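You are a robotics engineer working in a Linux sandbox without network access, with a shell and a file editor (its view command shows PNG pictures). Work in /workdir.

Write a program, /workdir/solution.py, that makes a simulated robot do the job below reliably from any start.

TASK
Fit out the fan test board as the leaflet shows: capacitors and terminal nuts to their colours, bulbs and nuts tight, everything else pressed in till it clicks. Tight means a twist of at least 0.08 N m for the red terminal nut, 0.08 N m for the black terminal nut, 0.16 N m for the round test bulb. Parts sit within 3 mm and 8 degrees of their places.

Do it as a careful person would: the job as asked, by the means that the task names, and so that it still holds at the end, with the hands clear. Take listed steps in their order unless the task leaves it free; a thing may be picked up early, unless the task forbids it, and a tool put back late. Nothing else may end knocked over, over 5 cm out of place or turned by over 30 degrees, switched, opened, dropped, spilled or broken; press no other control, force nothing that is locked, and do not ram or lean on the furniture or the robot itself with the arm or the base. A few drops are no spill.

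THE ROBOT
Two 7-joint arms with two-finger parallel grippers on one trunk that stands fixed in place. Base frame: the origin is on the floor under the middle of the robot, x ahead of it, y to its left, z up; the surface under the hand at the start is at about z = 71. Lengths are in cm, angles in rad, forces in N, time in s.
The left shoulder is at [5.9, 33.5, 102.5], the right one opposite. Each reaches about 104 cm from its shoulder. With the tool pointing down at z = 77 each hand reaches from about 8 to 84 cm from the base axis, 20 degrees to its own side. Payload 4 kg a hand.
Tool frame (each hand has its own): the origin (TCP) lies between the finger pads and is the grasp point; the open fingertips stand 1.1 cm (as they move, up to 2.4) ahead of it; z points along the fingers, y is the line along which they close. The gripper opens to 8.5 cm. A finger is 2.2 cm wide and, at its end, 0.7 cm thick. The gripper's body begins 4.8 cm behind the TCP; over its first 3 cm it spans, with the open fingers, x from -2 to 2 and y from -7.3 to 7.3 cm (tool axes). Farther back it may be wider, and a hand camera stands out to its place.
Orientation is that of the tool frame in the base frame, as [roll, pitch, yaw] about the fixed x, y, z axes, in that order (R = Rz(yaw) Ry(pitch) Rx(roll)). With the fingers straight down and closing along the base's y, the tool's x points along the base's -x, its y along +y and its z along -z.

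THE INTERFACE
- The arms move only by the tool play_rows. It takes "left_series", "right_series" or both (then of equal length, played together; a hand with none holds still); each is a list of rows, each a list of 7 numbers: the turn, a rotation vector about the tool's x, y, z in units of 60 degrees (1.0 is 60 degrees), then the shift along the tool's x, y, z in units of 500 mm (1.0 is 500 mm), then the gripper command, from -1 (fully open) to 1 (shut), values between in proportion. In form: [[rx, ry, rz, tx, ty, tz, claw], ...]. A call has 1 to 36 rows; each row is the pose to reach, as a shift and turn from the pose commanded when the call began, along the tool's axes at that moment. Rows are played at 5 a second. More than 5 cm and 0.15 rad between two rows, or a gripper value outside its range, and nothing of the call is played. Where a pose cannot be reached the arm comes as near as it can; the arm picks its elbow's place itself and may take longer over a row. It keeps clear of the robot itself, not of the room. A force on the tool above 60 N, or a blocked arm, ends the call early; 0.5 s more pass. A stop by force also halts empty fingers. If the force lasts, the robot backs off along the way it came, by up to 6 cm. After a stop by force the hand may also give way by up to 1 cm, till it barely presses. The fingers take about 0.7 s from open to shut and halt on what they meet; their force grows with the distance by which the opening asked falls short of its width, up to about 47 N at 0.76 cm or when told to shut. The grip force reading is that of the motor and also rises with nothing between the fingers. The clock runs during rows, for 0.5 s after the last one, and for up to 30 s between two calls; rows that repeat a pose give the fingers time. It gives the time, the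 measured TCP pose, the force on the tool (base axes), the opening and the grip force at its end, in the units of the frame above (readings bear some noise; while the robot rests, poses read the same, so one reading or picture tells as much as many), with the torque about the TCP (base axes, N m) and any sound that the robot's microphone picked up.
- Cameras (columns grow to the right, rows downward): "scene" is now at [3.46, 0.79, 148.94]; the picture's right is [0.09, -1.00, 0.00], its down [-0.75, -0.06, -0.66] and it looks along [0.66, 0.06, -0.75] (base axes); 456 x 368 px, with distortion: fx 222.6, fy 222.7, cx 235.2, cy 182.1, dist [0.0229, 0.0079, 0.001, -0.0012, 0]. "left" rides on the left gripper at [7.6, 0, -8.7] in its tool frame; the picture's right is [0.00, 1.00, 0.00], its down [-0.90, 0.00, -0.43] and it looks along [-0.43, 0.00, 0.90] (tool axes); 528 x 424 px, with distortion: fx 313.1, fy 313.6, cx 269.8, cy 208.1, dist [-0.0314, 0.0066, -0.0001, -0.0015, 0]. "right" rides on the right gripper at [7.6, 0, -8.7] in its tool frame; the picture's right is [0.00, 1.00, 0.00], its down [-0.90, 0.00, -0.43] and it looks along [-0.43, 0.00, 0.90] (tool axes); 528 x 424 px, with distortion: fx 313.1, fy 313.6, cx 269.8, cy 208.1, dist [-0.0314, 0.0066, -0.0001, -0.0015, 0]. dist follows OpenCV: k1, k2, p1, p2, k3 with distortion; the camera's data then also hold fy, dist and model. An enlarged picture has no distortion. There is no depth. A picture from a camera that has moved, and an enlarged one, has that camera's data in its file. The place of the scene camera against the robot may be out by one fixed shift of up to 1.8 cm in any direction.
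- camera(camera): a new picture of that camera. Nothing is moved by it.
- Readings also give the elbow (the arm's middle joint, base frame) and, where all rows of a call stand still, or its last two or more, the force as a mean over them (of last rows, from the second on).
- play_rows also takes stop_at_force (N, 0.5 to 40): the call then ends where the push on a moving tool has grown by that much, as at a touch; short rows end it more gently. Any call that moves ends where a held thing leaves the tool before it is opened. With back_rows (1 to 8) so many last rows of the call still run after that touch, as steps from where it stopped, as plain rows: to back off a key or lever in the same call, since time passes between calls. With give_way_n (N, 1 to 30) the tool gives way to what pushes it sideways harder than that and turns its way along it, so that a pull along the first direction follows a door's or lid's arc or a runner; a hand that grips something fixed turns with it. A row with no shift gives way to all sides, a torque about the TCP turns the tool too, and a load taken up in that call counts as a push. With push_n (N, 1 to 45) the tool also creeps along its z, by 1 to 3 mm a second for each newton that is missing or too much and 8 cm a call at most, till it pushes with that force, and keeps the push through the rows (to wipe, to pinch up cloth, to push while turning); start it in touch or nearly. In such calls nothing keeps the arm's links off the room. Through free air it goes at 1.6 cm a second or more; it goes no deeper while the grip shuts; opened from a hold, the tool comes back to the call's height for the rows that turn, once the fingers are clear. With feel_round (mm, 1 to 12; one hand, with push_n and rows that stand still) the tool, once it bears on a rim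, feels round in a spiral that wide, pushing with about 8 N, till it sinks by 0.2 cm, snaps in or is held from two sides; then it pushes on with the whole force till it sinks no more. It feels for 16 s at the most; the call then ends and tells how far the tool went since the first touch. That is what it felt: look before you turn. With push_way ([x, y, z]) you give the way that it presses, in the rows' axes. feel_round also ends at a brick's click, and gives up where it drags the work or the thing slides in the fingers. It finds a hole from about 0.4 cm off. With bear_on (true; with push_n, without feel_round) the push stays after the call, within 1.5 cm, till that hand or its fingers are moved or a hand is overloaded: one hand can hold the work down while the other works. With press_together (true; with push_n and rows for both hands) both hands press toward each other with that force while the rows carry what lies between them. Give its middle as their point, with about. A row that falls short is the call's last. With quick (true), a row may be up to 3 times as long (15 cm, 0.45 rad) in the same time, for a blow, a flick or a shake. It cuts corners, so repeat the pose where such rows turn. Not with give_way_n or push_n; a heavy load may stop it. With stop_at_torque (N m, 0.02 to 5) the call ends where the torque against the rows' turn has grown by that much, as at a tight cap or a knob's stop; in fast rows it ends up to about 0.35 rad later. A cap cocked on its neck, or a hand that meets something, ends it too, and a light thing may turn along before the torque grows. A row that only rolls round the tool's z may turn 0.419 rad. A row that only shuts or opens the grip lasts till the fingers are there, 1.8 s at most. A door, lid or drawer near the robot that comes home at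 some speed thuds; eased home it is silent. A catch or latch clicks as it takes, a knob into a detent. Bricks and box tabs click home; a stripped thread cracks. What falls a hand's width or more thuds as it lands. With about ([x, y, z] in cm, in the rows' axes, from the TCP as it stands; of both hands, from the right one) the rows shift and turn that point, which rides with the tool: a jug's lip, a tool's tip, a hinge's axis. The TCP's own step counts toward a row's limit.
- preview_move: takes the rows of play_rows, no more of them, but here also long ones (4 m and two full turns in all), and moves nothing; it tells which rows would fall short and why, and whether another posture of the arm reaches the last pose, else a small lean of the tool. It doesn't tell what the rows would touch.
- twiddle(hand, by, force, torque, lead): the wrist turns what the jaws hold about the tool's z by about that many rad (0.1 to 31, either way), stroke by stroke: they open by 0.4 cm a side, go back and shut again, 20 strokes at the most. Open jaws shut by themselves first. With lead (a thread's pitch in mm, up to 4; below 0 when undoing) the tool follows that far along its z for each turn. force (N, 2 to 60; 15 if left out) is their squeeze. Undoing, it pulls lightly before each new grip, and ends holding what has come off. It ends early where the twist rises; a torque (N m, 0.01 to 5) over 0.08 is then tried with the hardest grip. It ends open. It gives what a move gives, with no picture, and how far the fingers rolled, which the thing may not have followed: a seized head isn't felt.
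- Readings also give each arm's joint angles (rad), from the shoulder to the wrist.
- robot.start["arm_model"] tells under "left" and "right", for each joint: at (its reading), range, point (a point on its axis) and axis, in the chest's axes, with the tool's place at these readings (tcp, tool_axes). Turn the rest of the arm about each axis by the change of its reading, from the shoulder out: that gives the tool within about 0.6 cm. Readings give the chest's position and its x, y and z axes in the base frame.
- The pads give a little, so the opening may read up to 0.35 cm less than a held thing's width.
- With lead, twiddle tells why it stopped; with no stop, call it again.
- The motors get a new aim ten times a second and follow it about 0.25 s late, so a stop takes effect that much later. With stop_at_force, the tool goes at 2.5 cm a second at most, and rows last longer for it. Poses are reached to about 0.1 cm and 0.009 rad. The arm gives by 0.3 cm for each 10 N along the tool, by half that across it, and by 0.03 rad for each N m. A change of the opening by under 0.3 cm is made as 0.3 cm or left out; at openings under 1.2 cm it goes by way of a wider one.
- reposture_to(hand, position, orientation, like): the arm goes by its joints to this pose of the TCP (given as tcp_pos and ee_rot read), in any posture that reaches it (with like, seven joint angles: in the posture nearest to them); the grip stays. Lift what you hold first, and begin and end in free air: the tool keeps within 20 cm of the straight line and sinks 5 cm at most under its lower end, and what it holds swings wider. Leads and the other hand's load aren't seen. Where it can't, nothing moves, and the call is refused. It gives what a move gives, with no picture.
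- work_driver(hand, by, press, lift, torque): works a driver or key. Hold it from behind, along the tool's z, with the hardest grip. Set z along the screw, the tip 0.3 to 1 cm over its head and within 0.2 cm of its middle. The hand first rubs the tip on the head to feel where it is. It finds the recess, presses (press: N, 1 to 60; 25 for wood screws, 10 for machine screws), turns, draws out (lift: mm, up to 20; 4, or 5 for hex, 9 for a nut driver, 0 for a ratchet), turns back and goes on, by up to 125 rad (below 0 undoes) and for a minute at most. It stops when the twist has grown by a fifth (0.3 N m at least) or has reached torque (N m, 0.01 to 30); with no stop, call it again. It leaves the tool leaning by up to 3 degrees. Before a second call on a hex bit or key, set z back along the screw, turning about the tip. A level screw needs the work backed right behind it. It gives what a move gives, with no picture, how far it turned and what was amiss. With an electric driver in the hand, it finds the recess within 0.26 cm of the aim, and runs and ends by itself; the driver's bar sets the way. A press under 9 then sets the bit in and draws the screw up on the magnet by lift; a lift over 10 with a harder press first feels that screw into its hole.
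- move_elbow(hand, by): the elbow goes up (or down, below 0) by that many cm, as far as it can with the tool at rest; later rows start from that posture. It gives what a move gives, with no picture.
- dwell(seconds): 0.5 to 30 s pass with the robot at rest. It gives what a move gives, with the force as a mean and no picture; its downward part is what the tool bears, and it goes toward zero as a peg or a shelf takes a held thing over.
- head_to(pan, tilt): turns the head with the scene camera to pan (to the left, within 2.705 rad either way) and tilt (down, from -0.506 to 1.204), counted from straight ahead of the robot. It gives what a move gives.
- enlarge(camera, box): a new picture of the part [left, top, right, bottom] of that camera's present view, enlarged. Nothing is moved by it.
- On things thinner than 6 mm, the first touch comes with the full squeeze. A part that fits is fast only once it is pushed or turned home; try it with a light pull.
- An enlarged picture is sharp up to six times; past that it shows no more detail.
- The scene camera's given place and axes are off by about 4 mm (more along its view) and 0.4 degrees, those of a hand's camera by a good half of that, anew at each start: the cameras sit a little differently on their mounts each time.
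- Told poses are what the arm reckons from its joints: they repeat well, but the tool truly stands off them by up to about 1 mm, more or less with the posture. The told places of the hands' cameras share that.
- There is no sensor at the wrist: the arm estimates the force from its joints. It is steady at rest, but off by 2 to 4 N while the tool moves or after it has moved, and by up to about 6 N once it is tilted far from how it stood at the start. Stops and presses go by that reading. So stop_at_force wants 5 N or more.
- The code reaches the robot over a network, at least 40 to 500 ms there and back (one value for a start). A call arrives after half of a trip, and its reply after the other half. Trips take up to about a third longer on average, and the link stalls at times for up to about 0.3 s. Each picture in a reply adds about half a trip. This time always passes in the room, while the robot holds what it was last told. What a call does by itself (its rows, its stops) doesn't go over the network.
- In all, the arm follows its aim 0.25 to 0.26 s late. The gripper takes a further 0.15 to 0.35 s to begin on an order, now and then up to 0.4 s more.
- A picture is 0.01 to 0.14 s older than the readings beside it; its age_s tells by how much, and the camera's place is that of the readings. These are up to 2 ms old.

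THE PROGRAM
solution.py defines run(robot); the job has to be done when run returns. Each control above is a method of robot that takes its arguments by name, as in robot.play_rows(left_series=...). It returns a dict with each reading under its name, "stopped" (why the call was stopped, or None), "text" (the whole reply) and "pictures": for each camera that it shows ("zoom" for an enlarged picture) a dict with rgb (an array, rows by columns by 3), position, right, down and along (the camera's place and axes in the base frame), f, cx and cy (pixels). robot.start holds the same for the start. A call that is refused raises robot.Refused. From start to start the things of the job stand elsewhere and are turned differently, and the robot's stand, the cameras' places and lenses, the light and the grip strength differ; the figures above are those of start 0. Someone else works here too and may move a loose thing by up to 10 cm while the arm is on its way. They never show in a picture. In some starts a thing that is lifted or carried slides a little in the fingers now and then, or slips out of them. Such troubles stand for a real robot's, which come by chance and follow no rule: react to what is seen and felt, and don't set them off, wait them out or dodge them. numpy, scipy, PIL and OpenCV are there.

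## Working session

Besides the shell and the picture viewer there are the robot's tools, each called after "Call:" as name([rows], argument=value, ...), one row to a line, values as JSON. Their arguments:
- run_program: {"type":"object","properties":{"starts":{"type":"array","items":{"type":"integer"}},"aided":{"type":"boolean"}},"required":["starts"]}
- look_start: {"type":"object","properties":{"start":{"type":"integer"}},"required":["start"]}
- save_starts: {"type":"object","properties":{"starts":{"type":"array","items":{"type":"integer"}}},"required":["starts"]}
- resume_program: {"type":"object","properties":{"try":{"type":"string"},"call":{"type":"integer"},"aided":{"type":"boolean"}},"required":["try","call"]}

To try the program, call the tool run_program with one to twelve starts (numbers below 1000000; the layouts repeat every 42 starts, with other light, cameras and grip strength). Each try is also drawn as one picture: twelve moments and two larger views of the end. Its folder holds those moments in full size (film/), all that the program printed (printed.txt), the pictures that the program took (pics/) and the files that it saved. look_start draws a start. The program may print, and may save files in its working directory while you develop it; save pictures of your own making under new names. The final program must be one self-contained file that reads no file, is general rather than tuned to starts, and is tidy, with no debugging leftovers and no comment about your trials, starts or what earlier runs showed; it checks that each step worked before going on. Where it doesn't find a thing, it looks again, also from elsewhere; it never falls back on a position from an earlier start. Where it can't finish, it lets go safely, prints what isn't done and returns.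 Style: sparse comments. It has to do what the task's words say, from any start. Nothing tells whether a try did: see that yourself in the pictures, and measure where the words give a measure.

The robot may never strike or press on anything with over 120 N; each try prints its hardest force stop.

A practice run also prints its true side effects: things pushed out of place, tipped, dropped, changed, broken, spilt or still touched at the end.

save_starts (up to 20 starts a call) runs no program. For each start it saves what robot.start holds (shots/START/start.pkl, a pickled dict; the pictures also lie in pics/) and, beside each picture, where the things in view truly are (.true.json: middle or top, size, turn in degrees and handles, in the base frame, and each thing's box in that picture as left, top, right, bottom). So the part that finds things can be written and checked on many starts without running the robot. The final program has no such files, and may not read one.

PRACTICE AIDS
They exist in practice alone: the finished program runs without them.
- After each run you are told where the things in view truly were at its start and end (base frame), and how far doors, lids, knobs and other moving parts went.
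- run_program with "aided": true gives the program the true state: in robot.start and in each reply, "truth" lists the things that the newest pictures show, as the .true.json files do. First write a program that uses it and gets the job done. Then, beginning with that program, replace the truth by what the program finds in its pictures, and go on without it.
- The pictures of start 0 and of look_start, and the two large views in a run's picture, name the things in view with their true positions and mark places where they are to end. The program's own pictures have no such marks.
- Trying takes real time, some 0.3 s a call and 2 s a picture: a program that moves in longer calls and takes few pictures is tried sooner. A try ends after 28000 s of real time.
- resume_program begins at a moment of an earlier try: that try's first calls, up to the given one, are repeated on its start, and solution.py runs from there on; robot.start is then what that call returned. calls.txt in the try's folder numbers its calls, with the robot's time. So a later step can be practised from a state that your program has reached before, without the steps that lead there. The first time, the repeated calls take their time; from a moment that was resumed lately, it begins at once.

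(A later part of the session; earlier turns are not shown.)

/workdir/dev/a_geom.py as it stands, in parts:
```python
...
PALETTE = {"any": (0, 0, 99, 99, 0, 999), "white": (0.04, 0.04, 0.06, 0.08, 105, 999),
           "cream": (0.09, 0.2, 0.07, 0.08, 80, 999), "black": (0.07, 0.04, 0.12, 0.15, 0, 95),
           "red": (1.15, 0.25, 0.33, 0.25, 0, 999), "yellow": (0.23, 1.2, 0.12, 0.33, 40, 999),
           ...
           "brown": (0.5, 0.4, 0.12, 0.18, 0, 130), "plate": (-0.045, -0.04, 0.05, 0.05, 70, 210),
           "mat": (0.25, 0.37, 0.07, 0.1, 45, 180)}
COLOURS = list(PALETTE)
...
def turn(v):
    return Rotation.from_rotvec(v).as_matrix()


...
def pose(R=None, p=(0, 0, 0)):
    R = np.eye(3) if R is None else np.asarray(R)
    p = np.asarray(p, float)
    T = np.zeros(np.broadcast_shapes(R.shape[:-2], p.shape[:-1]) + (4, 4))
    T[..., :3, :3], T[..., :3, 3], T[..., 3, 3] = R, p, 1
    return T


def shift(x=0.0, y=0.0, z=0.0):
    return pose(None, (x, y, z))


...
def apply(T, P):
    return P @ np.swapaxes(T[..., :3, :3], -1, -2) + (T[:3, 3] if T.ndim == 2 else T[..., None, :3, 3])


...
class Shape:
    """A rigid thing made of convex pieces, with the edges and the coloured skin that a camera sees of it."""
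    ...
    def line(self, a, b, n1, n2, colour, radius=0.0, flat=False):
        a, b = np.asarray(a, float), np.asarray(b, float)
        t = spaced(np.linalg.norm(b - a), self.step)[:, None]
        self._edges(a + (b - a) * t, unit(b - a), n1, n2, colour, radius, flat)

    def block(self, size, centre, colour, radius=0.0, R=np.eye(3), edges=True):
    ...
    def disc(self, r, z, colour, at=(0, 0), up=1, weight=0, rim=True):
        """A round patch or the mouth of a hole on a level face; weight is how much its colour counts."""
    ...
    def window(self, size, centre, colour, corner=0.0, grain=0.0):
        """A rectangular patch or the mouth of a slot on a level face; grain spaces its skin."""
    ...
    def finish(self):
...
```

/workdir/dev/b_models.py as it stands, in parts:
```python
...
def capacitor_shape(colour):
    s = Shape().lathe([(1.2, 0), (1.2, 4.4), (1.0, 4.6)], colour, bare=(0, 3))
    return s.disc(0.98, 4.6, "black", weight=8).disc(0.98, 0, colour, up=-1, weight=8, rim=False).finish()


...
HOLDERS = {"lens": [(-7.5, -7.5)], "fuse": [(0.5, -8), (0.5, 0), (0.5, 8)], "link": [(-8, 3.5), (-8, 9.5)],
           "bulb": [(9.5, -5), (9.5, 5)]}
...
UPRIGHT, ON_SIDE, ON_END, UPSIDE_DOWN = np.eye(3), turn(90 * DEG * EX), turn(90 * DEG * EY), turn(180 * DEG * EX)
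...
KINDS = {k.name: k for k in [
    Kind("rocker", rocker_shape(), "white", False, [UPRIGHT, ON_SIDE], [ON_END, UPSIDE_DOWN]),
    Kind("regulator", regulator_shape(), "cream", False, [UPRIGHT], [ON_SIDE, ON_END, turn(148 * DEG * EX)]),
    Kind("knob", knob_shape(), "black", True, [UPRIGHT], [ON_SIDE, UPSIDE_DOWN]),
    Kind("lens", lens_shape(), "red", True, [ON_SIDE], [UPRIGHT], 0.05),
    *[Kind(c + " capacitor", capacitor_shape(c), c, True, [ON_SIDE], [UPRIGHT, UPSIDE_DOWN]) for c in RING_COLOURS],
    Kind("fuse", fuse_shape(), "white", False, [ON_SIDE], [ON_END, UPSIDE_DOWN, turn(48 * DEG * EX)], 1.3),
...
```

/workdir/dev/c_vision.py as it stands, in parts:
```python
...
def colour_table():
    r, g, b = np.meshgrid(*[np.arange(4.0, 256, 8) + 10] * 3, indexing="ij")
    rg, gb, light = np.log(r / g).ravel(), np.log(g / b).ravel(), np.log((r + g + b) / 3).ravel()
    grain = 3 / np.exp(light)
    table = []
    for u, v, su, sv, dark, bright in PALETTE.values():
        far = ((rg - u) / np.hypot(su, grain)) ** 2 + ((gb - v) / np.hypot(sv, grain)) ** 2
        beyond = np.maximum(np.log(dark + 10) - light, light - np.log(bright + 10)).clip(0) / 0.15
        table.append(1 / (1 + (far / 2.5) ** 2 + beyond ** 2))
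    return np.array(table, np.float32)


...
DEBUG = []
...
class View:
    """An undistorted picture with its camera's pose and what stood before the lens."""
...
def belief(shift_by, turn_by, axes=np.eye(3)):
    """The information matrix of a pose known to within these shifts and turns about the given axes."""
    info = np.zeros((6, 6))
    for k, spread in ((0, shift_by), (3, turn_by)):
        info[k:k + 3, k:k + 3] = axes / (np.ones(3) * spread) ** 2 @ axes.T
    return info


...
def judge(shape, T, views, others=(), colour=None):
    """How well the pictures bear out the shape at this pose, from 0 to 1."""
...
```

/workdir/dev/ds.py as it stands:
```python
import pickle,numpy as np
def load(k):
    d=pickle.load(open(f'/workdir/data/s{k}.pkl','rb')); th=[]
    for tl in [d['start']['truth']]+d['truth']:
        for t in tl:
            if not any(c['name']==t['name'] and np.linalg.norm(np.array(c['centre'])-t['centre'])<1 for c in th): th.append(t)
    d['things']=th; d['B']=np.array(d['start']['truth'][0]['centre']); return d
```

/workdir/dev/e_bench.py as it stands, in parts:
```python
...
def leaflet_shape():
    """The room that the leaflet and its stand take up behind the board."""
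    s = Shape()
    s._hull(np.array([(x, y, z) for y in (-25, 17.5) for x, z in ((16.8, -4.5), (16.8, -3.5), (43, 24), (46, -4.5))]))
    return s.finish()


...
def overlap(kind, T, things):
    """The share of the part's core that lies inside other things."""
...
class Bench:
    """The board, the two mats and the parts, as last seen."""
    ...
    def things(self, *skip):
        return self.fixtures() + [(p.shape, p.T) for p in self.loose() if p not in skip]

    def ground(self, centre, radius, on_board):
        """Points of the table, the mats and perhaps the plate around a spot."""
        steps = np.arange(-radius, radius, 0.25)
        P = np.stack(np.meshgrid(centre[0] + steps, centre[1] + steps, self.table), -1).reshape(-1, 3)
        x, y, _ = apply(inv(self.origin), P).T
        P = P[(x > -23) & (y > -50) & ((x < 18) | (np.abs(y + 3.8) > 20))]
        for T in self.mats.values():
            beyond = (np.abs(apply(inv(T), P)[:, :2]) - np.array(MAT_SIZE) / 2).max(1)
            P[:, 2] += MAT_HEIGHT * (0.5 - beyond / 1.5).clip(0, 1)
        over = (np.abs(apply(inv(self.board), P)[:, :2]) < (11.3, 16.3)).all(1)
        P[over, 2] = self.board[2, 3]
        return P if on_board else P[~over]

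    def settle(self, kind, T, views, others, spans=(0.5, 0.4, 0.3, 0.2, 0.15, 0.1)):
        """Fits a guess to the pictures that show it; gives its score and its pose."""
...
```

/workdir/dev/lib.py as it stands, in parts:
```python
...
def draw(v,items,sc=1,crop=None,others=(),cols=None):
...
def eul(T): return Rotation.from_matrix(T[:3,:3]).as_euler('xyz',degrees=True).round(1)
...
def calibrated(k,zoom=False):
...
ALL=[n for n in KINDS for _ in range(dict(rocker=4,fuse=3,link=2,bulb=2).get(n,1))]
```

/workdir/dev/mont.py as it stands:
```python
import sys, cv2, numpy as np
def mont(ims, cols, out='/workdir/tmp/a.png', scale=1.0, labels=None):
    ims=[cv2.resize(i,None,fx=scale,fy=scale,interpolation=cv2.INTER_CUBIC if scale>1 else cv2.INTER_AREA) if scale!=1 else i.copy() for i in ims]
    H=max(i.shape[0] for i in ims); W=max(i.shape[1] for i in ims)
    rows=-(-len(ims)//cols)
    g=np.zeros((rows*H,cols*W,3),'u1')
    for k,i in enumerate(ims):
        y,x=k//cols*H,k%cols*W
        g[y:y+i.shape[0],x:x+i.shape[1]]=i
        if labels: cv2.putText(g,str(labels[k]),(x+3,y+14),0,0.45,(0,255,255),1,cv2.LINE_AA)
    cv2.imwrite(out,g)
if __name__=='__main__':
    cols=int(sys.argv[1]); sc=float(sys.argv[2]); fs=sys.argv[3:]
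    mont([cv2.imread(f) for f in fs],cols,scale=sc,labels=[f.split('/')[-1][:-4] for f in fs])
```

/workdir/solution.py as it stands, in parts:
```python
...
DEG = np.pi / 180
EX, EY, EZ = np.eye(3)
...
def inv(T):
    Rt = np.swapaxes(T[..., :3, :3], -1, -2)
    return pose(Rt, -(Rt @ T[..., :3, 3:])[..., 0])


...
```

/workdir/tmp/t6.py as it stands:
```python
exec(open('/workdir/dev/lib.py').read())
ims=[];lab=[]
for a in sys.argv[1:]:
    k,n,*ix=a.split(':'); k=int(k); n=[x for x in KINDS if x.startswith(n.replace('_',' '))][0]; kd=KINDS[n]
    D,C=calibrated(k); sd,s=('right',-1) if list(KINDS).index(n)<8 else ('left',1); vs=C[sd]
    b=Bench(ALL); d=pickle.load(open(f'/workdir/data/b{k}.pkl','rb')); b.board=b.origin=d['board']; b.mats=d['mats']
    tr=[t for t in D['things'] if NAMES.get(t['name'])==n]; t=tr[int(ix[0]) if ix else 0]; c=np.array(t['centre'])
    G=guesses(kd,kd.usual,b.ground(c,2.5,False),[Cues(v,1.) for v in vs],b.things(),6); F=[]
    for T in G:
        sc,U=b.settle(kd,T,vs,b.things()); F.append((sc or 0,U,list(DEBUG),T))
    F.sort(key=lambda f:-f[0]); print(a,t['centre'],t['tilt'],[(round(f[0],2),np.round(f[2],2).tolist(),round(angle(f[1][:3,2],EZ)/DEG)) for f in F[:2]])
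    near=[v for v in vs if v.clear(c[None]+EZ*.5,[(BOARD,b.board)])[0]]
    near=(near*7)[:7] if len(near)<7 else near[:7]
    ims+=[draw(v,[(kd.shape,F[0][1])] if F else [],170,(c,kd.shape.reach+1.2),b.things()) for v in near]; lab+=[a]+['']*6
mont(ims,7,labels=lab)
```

View /workdir/tmp/a.png

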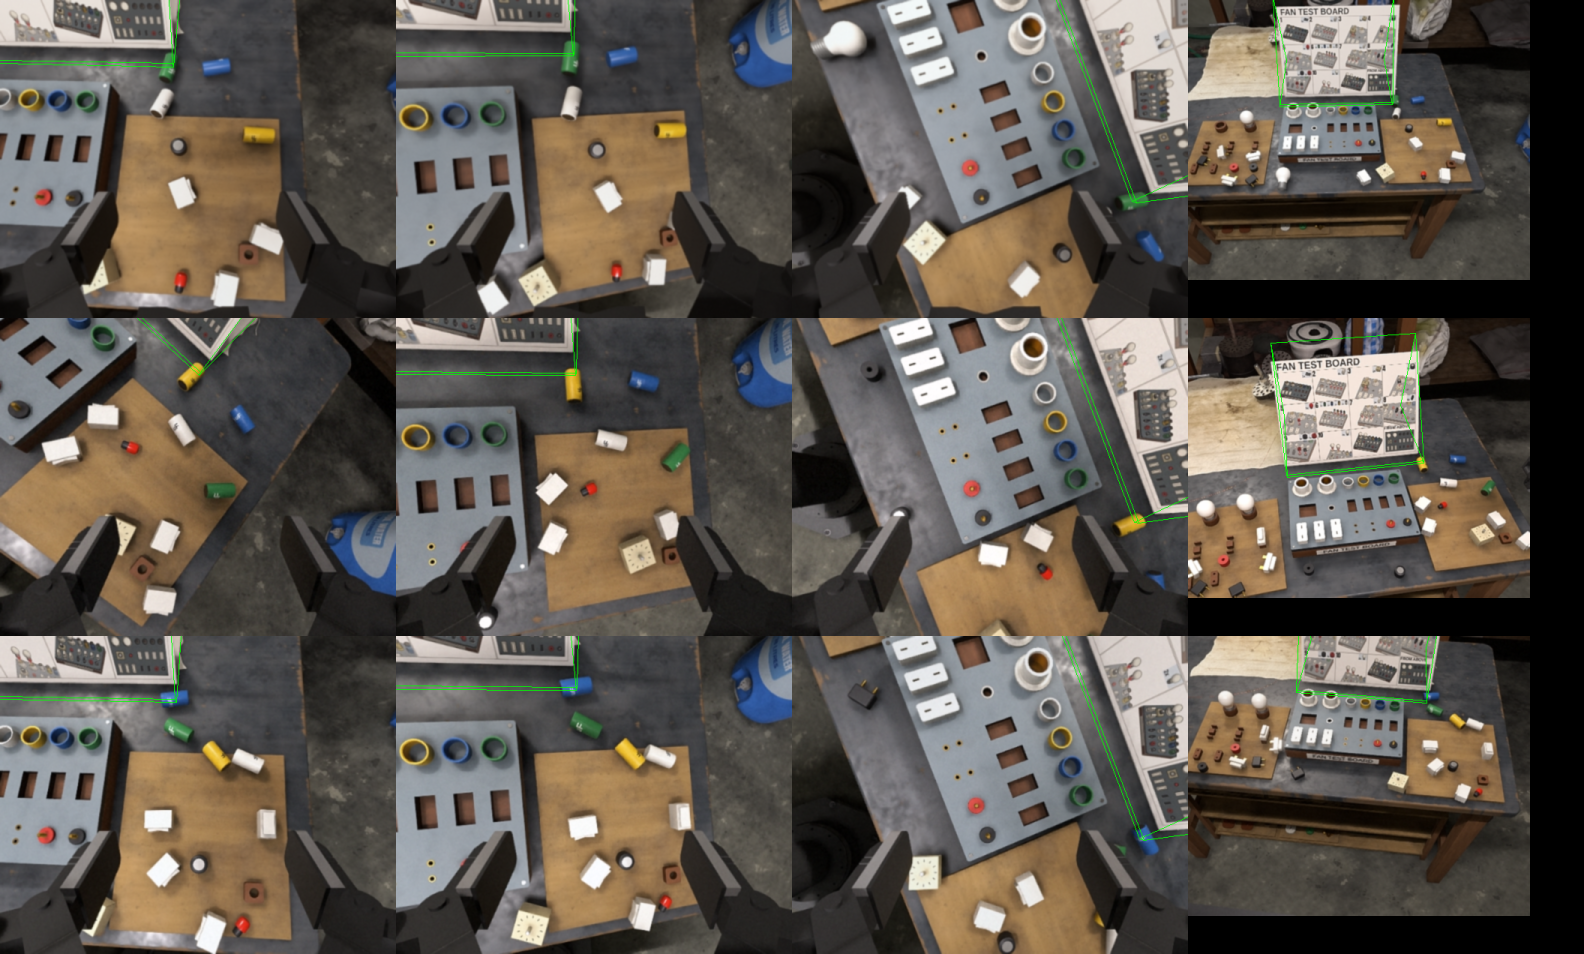

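```bash
cd /workdir; cat > tmp/t7.py <<'E'
exec(open('/workdir/dev/lib.py').read())
vs=[]
for k in (1,3,7,18,12,2,10):
    D,C=calibrated(k); B=C['rightB']; s=View(D['scene']); T0=s.T
    fit(BOARD,B,[s],(1,.7,.5,.3),belief(.001,.0001),mount=belief(.5,.01))
    for v in (C['right'][3],C['right'][4],C['right'][7],C['left'][3],C['left'][6],s): v.T=inv(B)@v.T; v.blinds=[]; vs.append(v)
def side(out,L):
    s=Shape(0.6).block((.1,.1,.1),(0,0,-1),'any',edges=False); a=np.cross(EZ,out)*L; s.line(-a,a,EZ,EZ,'white',flat=True); return s.finish()
best=None
for tilt in (45,50,55,60):
    l,w=33,41; T=pose(turn([0,-tilt*DEG,0]),(30.1,-3.8,8.9))
    for it in range(3):
        M=Shape(.6).block((l,w,.2),(0,0,-.1),'any',edges=False).window((l,w),(0,0,0),'white').finish()
        T=fit(M,T,vs,(3,2.5,2,1.5,1,1,.7)[it*2:],belief(3,.2)); off=[]
        for o,h,L_ in((EX,l/2,w/2),(-EX,l/2,w/2),(EY,w/2,l/2),(-EY,w/2,l/2)):
            U=fit(side(o,L_-1),T@shift(*(o*h)),vs,(2,1.5,1,.5,.3,.2),belief(abs(o)*3+.001,.001,T[:3,:3])); off.append((inv(T)@U)[:3,3]@o-h)
        l+=off[0]+off[1]; w+=off[2]+off[3]; T=T@shift((off[0]-off[1])/2,(off[2]-off[3])/2)
    judge(M,T,vs); print(round(l,1),round(w,1),T[:3,3],eul(T),DEBUG[0],apply(T,np.array([[a*l/2,b*w/2,0] for a in(-1,1) for b in(-1,1)])).round(1).tolist())
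    if best is None or DEBUG[0]>best[0]: best=DEBUG[0],M,T
mont([draw(v,[best[1:]]) for v in [vs[i] for i in(0,2,3,5,12,14,15,17)]],4,scale=.75)
E
python3 tmp/t7.py
```

```text
33.0 43.3 [33.19 -3.86  6.27] [ -0.2 -40.7  -0. ] 0.6738535928730615 [[20.6, -25.5, -4.4], [20.7, 17.8, -4.5], [45.6, -25.5, 17.1], [45.8, 17.8, 16.9]]
33.0 43.3 [33.19 -3.86  6.27] [ -0.2 -40.6  -0. ] 0.6739796719483949 [[20.6, -25.5, -4.4], [20.8, 17.8, -4.5], [45.6, -25.5, 17.1], [45.8, 17.8, 16.9]]
30.2 42.0 [27.78 -3.75  9.01] [ -0.7 -61.2   0.4] 0.8697995541513301 [[20.4, -24.8, -4.1], [20.6, 17.2, -4.4], [35.0, -24.7, 22.4], [35.1, 17.3, 22.1]]
30.2 42.0 [27.78 -3.74  9.  ] [ -0.7 -61.2   0.4] 0.8686651594568021 [[20.4, -24.8, -4.1], [20.6, 17.2, -4.4], [35.0, -24.7, 22.4], [35.1, 17.3, 22.1]]
```

View /workdir/tmp/a.png

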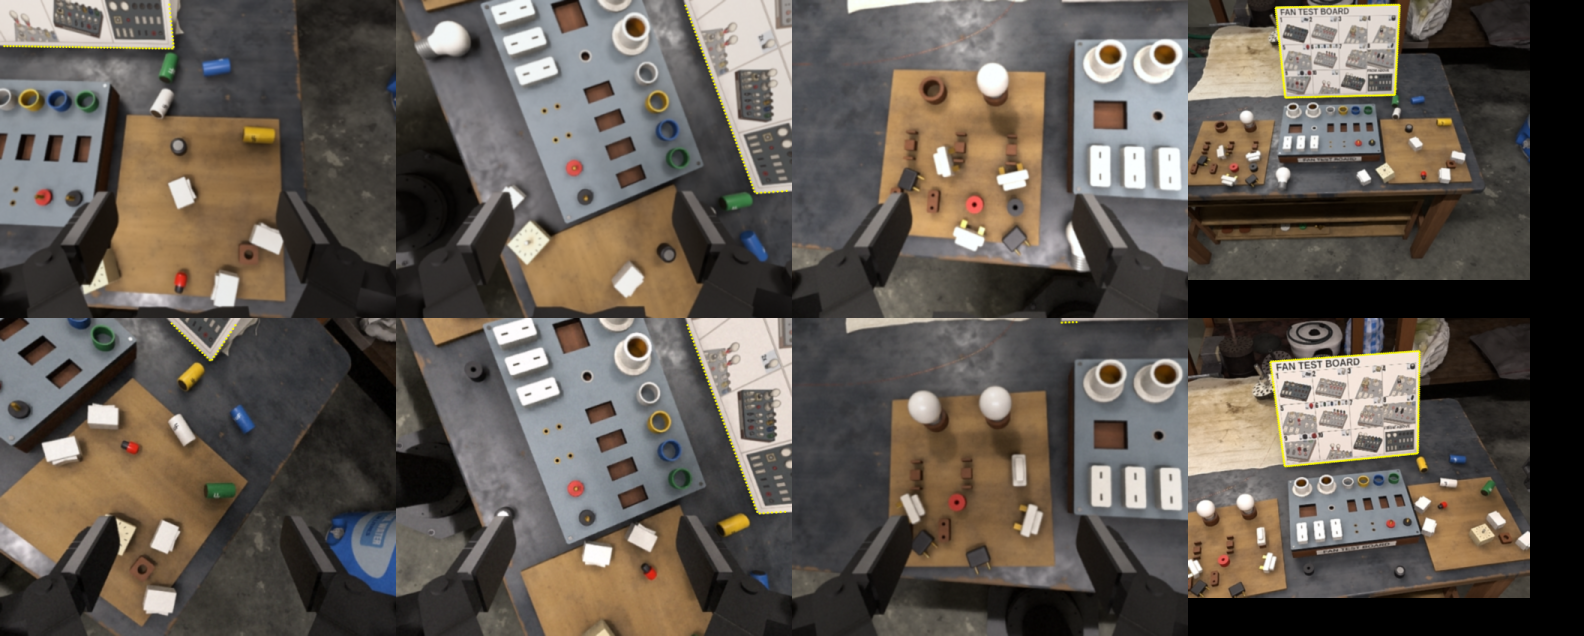

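```bash
cd /workdir; python3 - <<'E'
s=open('dev/e_bench.py').read()
s=s.replace("for y in (-25, 17.5) for x, z in ((16.8, -4.5), (16.8, -3.5), (43, 24), (46, -4.5))","for y in (-25.1, 17.5) for x, z in ((20, -4.5), (20, -3.9), (34.7, 22.8), (42, -4.5))").replace("((x < 18) |","((x < 20) |")
open('dev/e_bench.py','w').write(s)
s=open('dev/c_vision.py').read()
s=s.replace("    grain = 3 / np.exp(light)\n","    grain = 3 / np.exp(light) + 0.11 * ((np.maximum(r, g).ravel() - 238) / 16).clip(0, 1)\n")
open('dev/c_vision.py','w').write(s)
s=open('dev/a_geom.py').read()
s=s.replace('"cream": (0.09, 0.2, 0.07, 0.08, 80, 999)','"cream": (0.1, 0.22, 0.08, 0.09, 70, 999)').replace('"mat": (0.25, 0.37, 0.07, 0.1, 45, 180)}','"mat": (0.25, 0.37, 0.07, 0.1, 45, 180), "dark": (0.1, 0.12, 0.2, 0.3, 0, 85)}')
open('dev/a_geom.py','w').write(s)
s=open('dev/b_models.py').read()
s=s.replace('disc(0.98, 4.6, "black", weight=8)','disc(0.98, 4.6, "dark", weight=8)').replace("c, True, [ON_SIDE], [UPRIGHT, UPSIDE_DOWN])","c, True, [ON_SIDE, UPRIGHT], [UPSIDE_DOWN])")
open('dev/b_models.py','w').write(s)
E
cat > tmp/t8.py <<'E'
exec(open('/workdir/dev/lib.py').read())
for k in (15,17,4):
    D,C=calibrated(k); b=Bench(ALL); d=pickle.load(open(f'/workdir/data/b{k}.pkl','rb')); b.board=b.origin=d['board']; b.mats=d['mats']
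    print([(apply(inv(b.mats['left']),np.array(t['centre'])),t['yaw'],t['tilt']) for t in D['things'] if 'link' in t['name']])
    for at in HOLDERS['link']:
        s,T=b.settle(KINDS['link'],b.mats['left']@shift(*at,1.3),C['left'],b.things()); print(k,s,np.round(DEBUG,2),(inv(b.mats['left'])@T)[:3,3],eul(T),overlap(KINDS['link'],T,b.things()))
E
python3 tmp/t8.py; python3 tmp/t6.py 15:link:0 15:link:1 17:link:0 17:link:1 16:black 6:rock:0 6:rock:1 4:reg
```

```text
[(array([-5.23,  9.39,  1.87]), -86.0, 0), (array([-5.23,  3.38,  1.87]), -86.0, 0)]
15 0.05334387600648523 [  0.17   0.33   0.22 267.35] [-7.47  3.76  1.48] [13.4  0.9 12.1] 0.0
15 0.025164866559543163 [  0.15   0.19   0.34 225.6 ] [-8.22  9.33  1.25] [ 1.6 -1.7  7.9] 0.0
[(array([-8.82,  8.5 ,  1.83]), 178.0, 4), (array([-2.16,  3.17,  0.73]), 86.0, 90)]
17 0.01388618316558558 [  0.17   0.08   0.11 269.95] [-7.96  3.15  1.26] [1.9 0.4 2.7] 0.0
17 0.14746239359521263 [  0.35   0.47   0.3  217.7 ] [-8.24  9.3   1.17] [2.6 6.7 1.1] 0.0
[(array([-8.17,  9.57,  1.86]), -90.0, 0), (array([-12.67,  -3.93,   0.76]), 153.0, 90)]
4 0.020808245629645127 [  0.23   0.09   0.14 254.95] [-7.92  3.16  1.02] [2.3 0.3 1.1] 0.0
4 0.5167959980844135 [  0.74   0.76   0.21 238.6 ] [-8.    9.56  1.34] [ 1.7 -0.6  0.4] 0.0
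15:link:0 [57.9, 34.2, 73.6] 0 [(np.float64(0.12), [0.23, 0.55, 0.23, 327.4], 90), (np.float64(0.11), [0.25, 0.5, 0.23, 339.85], 91)]
15:link:1 [58.3, 28.2, 73.6] 0 [(np.float64(0.18), [0.29, 0.65, 0.17, 429.65], 76), (np.float64(0.17), [0.28, 0.63, 0.21, 420.05], 94)]
17:link:0 [55.7, 33.3, 73.6] 4 [(np.float64(0.18), [0.3, 0.63, 0.18, 309.2], 88), (np.float64(0.13), [0.22, 0.61, 0.19, 307.2], 83)]
17:link:1 [62.3, 27.9, 72.5] 90 [(np.float64(0.51), [0.64, 0.85, 0.14, 434.95], 86), (np.float64(0.36), [0.48, 0.79, 0.13, 439.75], 93)]
16:black [49.2, 20.7, 72.2] 25 [(np.float64(0.51), [0.73, 0.87, 0.66, 340.95], 23), (np.float64(0.15), [0.22, 0.85, 0.69, 440.3], 2)]
6:rock:0 [57.7, -38.6, 72.9] 90 [(np.float64(0.54), [0.65, 0.86, 0.11, 757.15], 89), (np.float64(0.5), [0.56, 0.92, 0.05, 673.5], 103)]
6:rock:1 [62.9, -41.7, 72.9] 90 [(np.float64(0.64), [0.71, 0.95, 0.13, 636.9], 92), (np.float64(0.52), [0.57, 0.93, 0.04, 706.15], 104)]
4:reg [53.6, -21.4, 73.7] 0 [(np.float64(0.33), [0.58, 0.61, 0.23, 857.75], 1), (np.float64(0.22), [0.38, 0.62, 0.26, 878.4], 3)]
```

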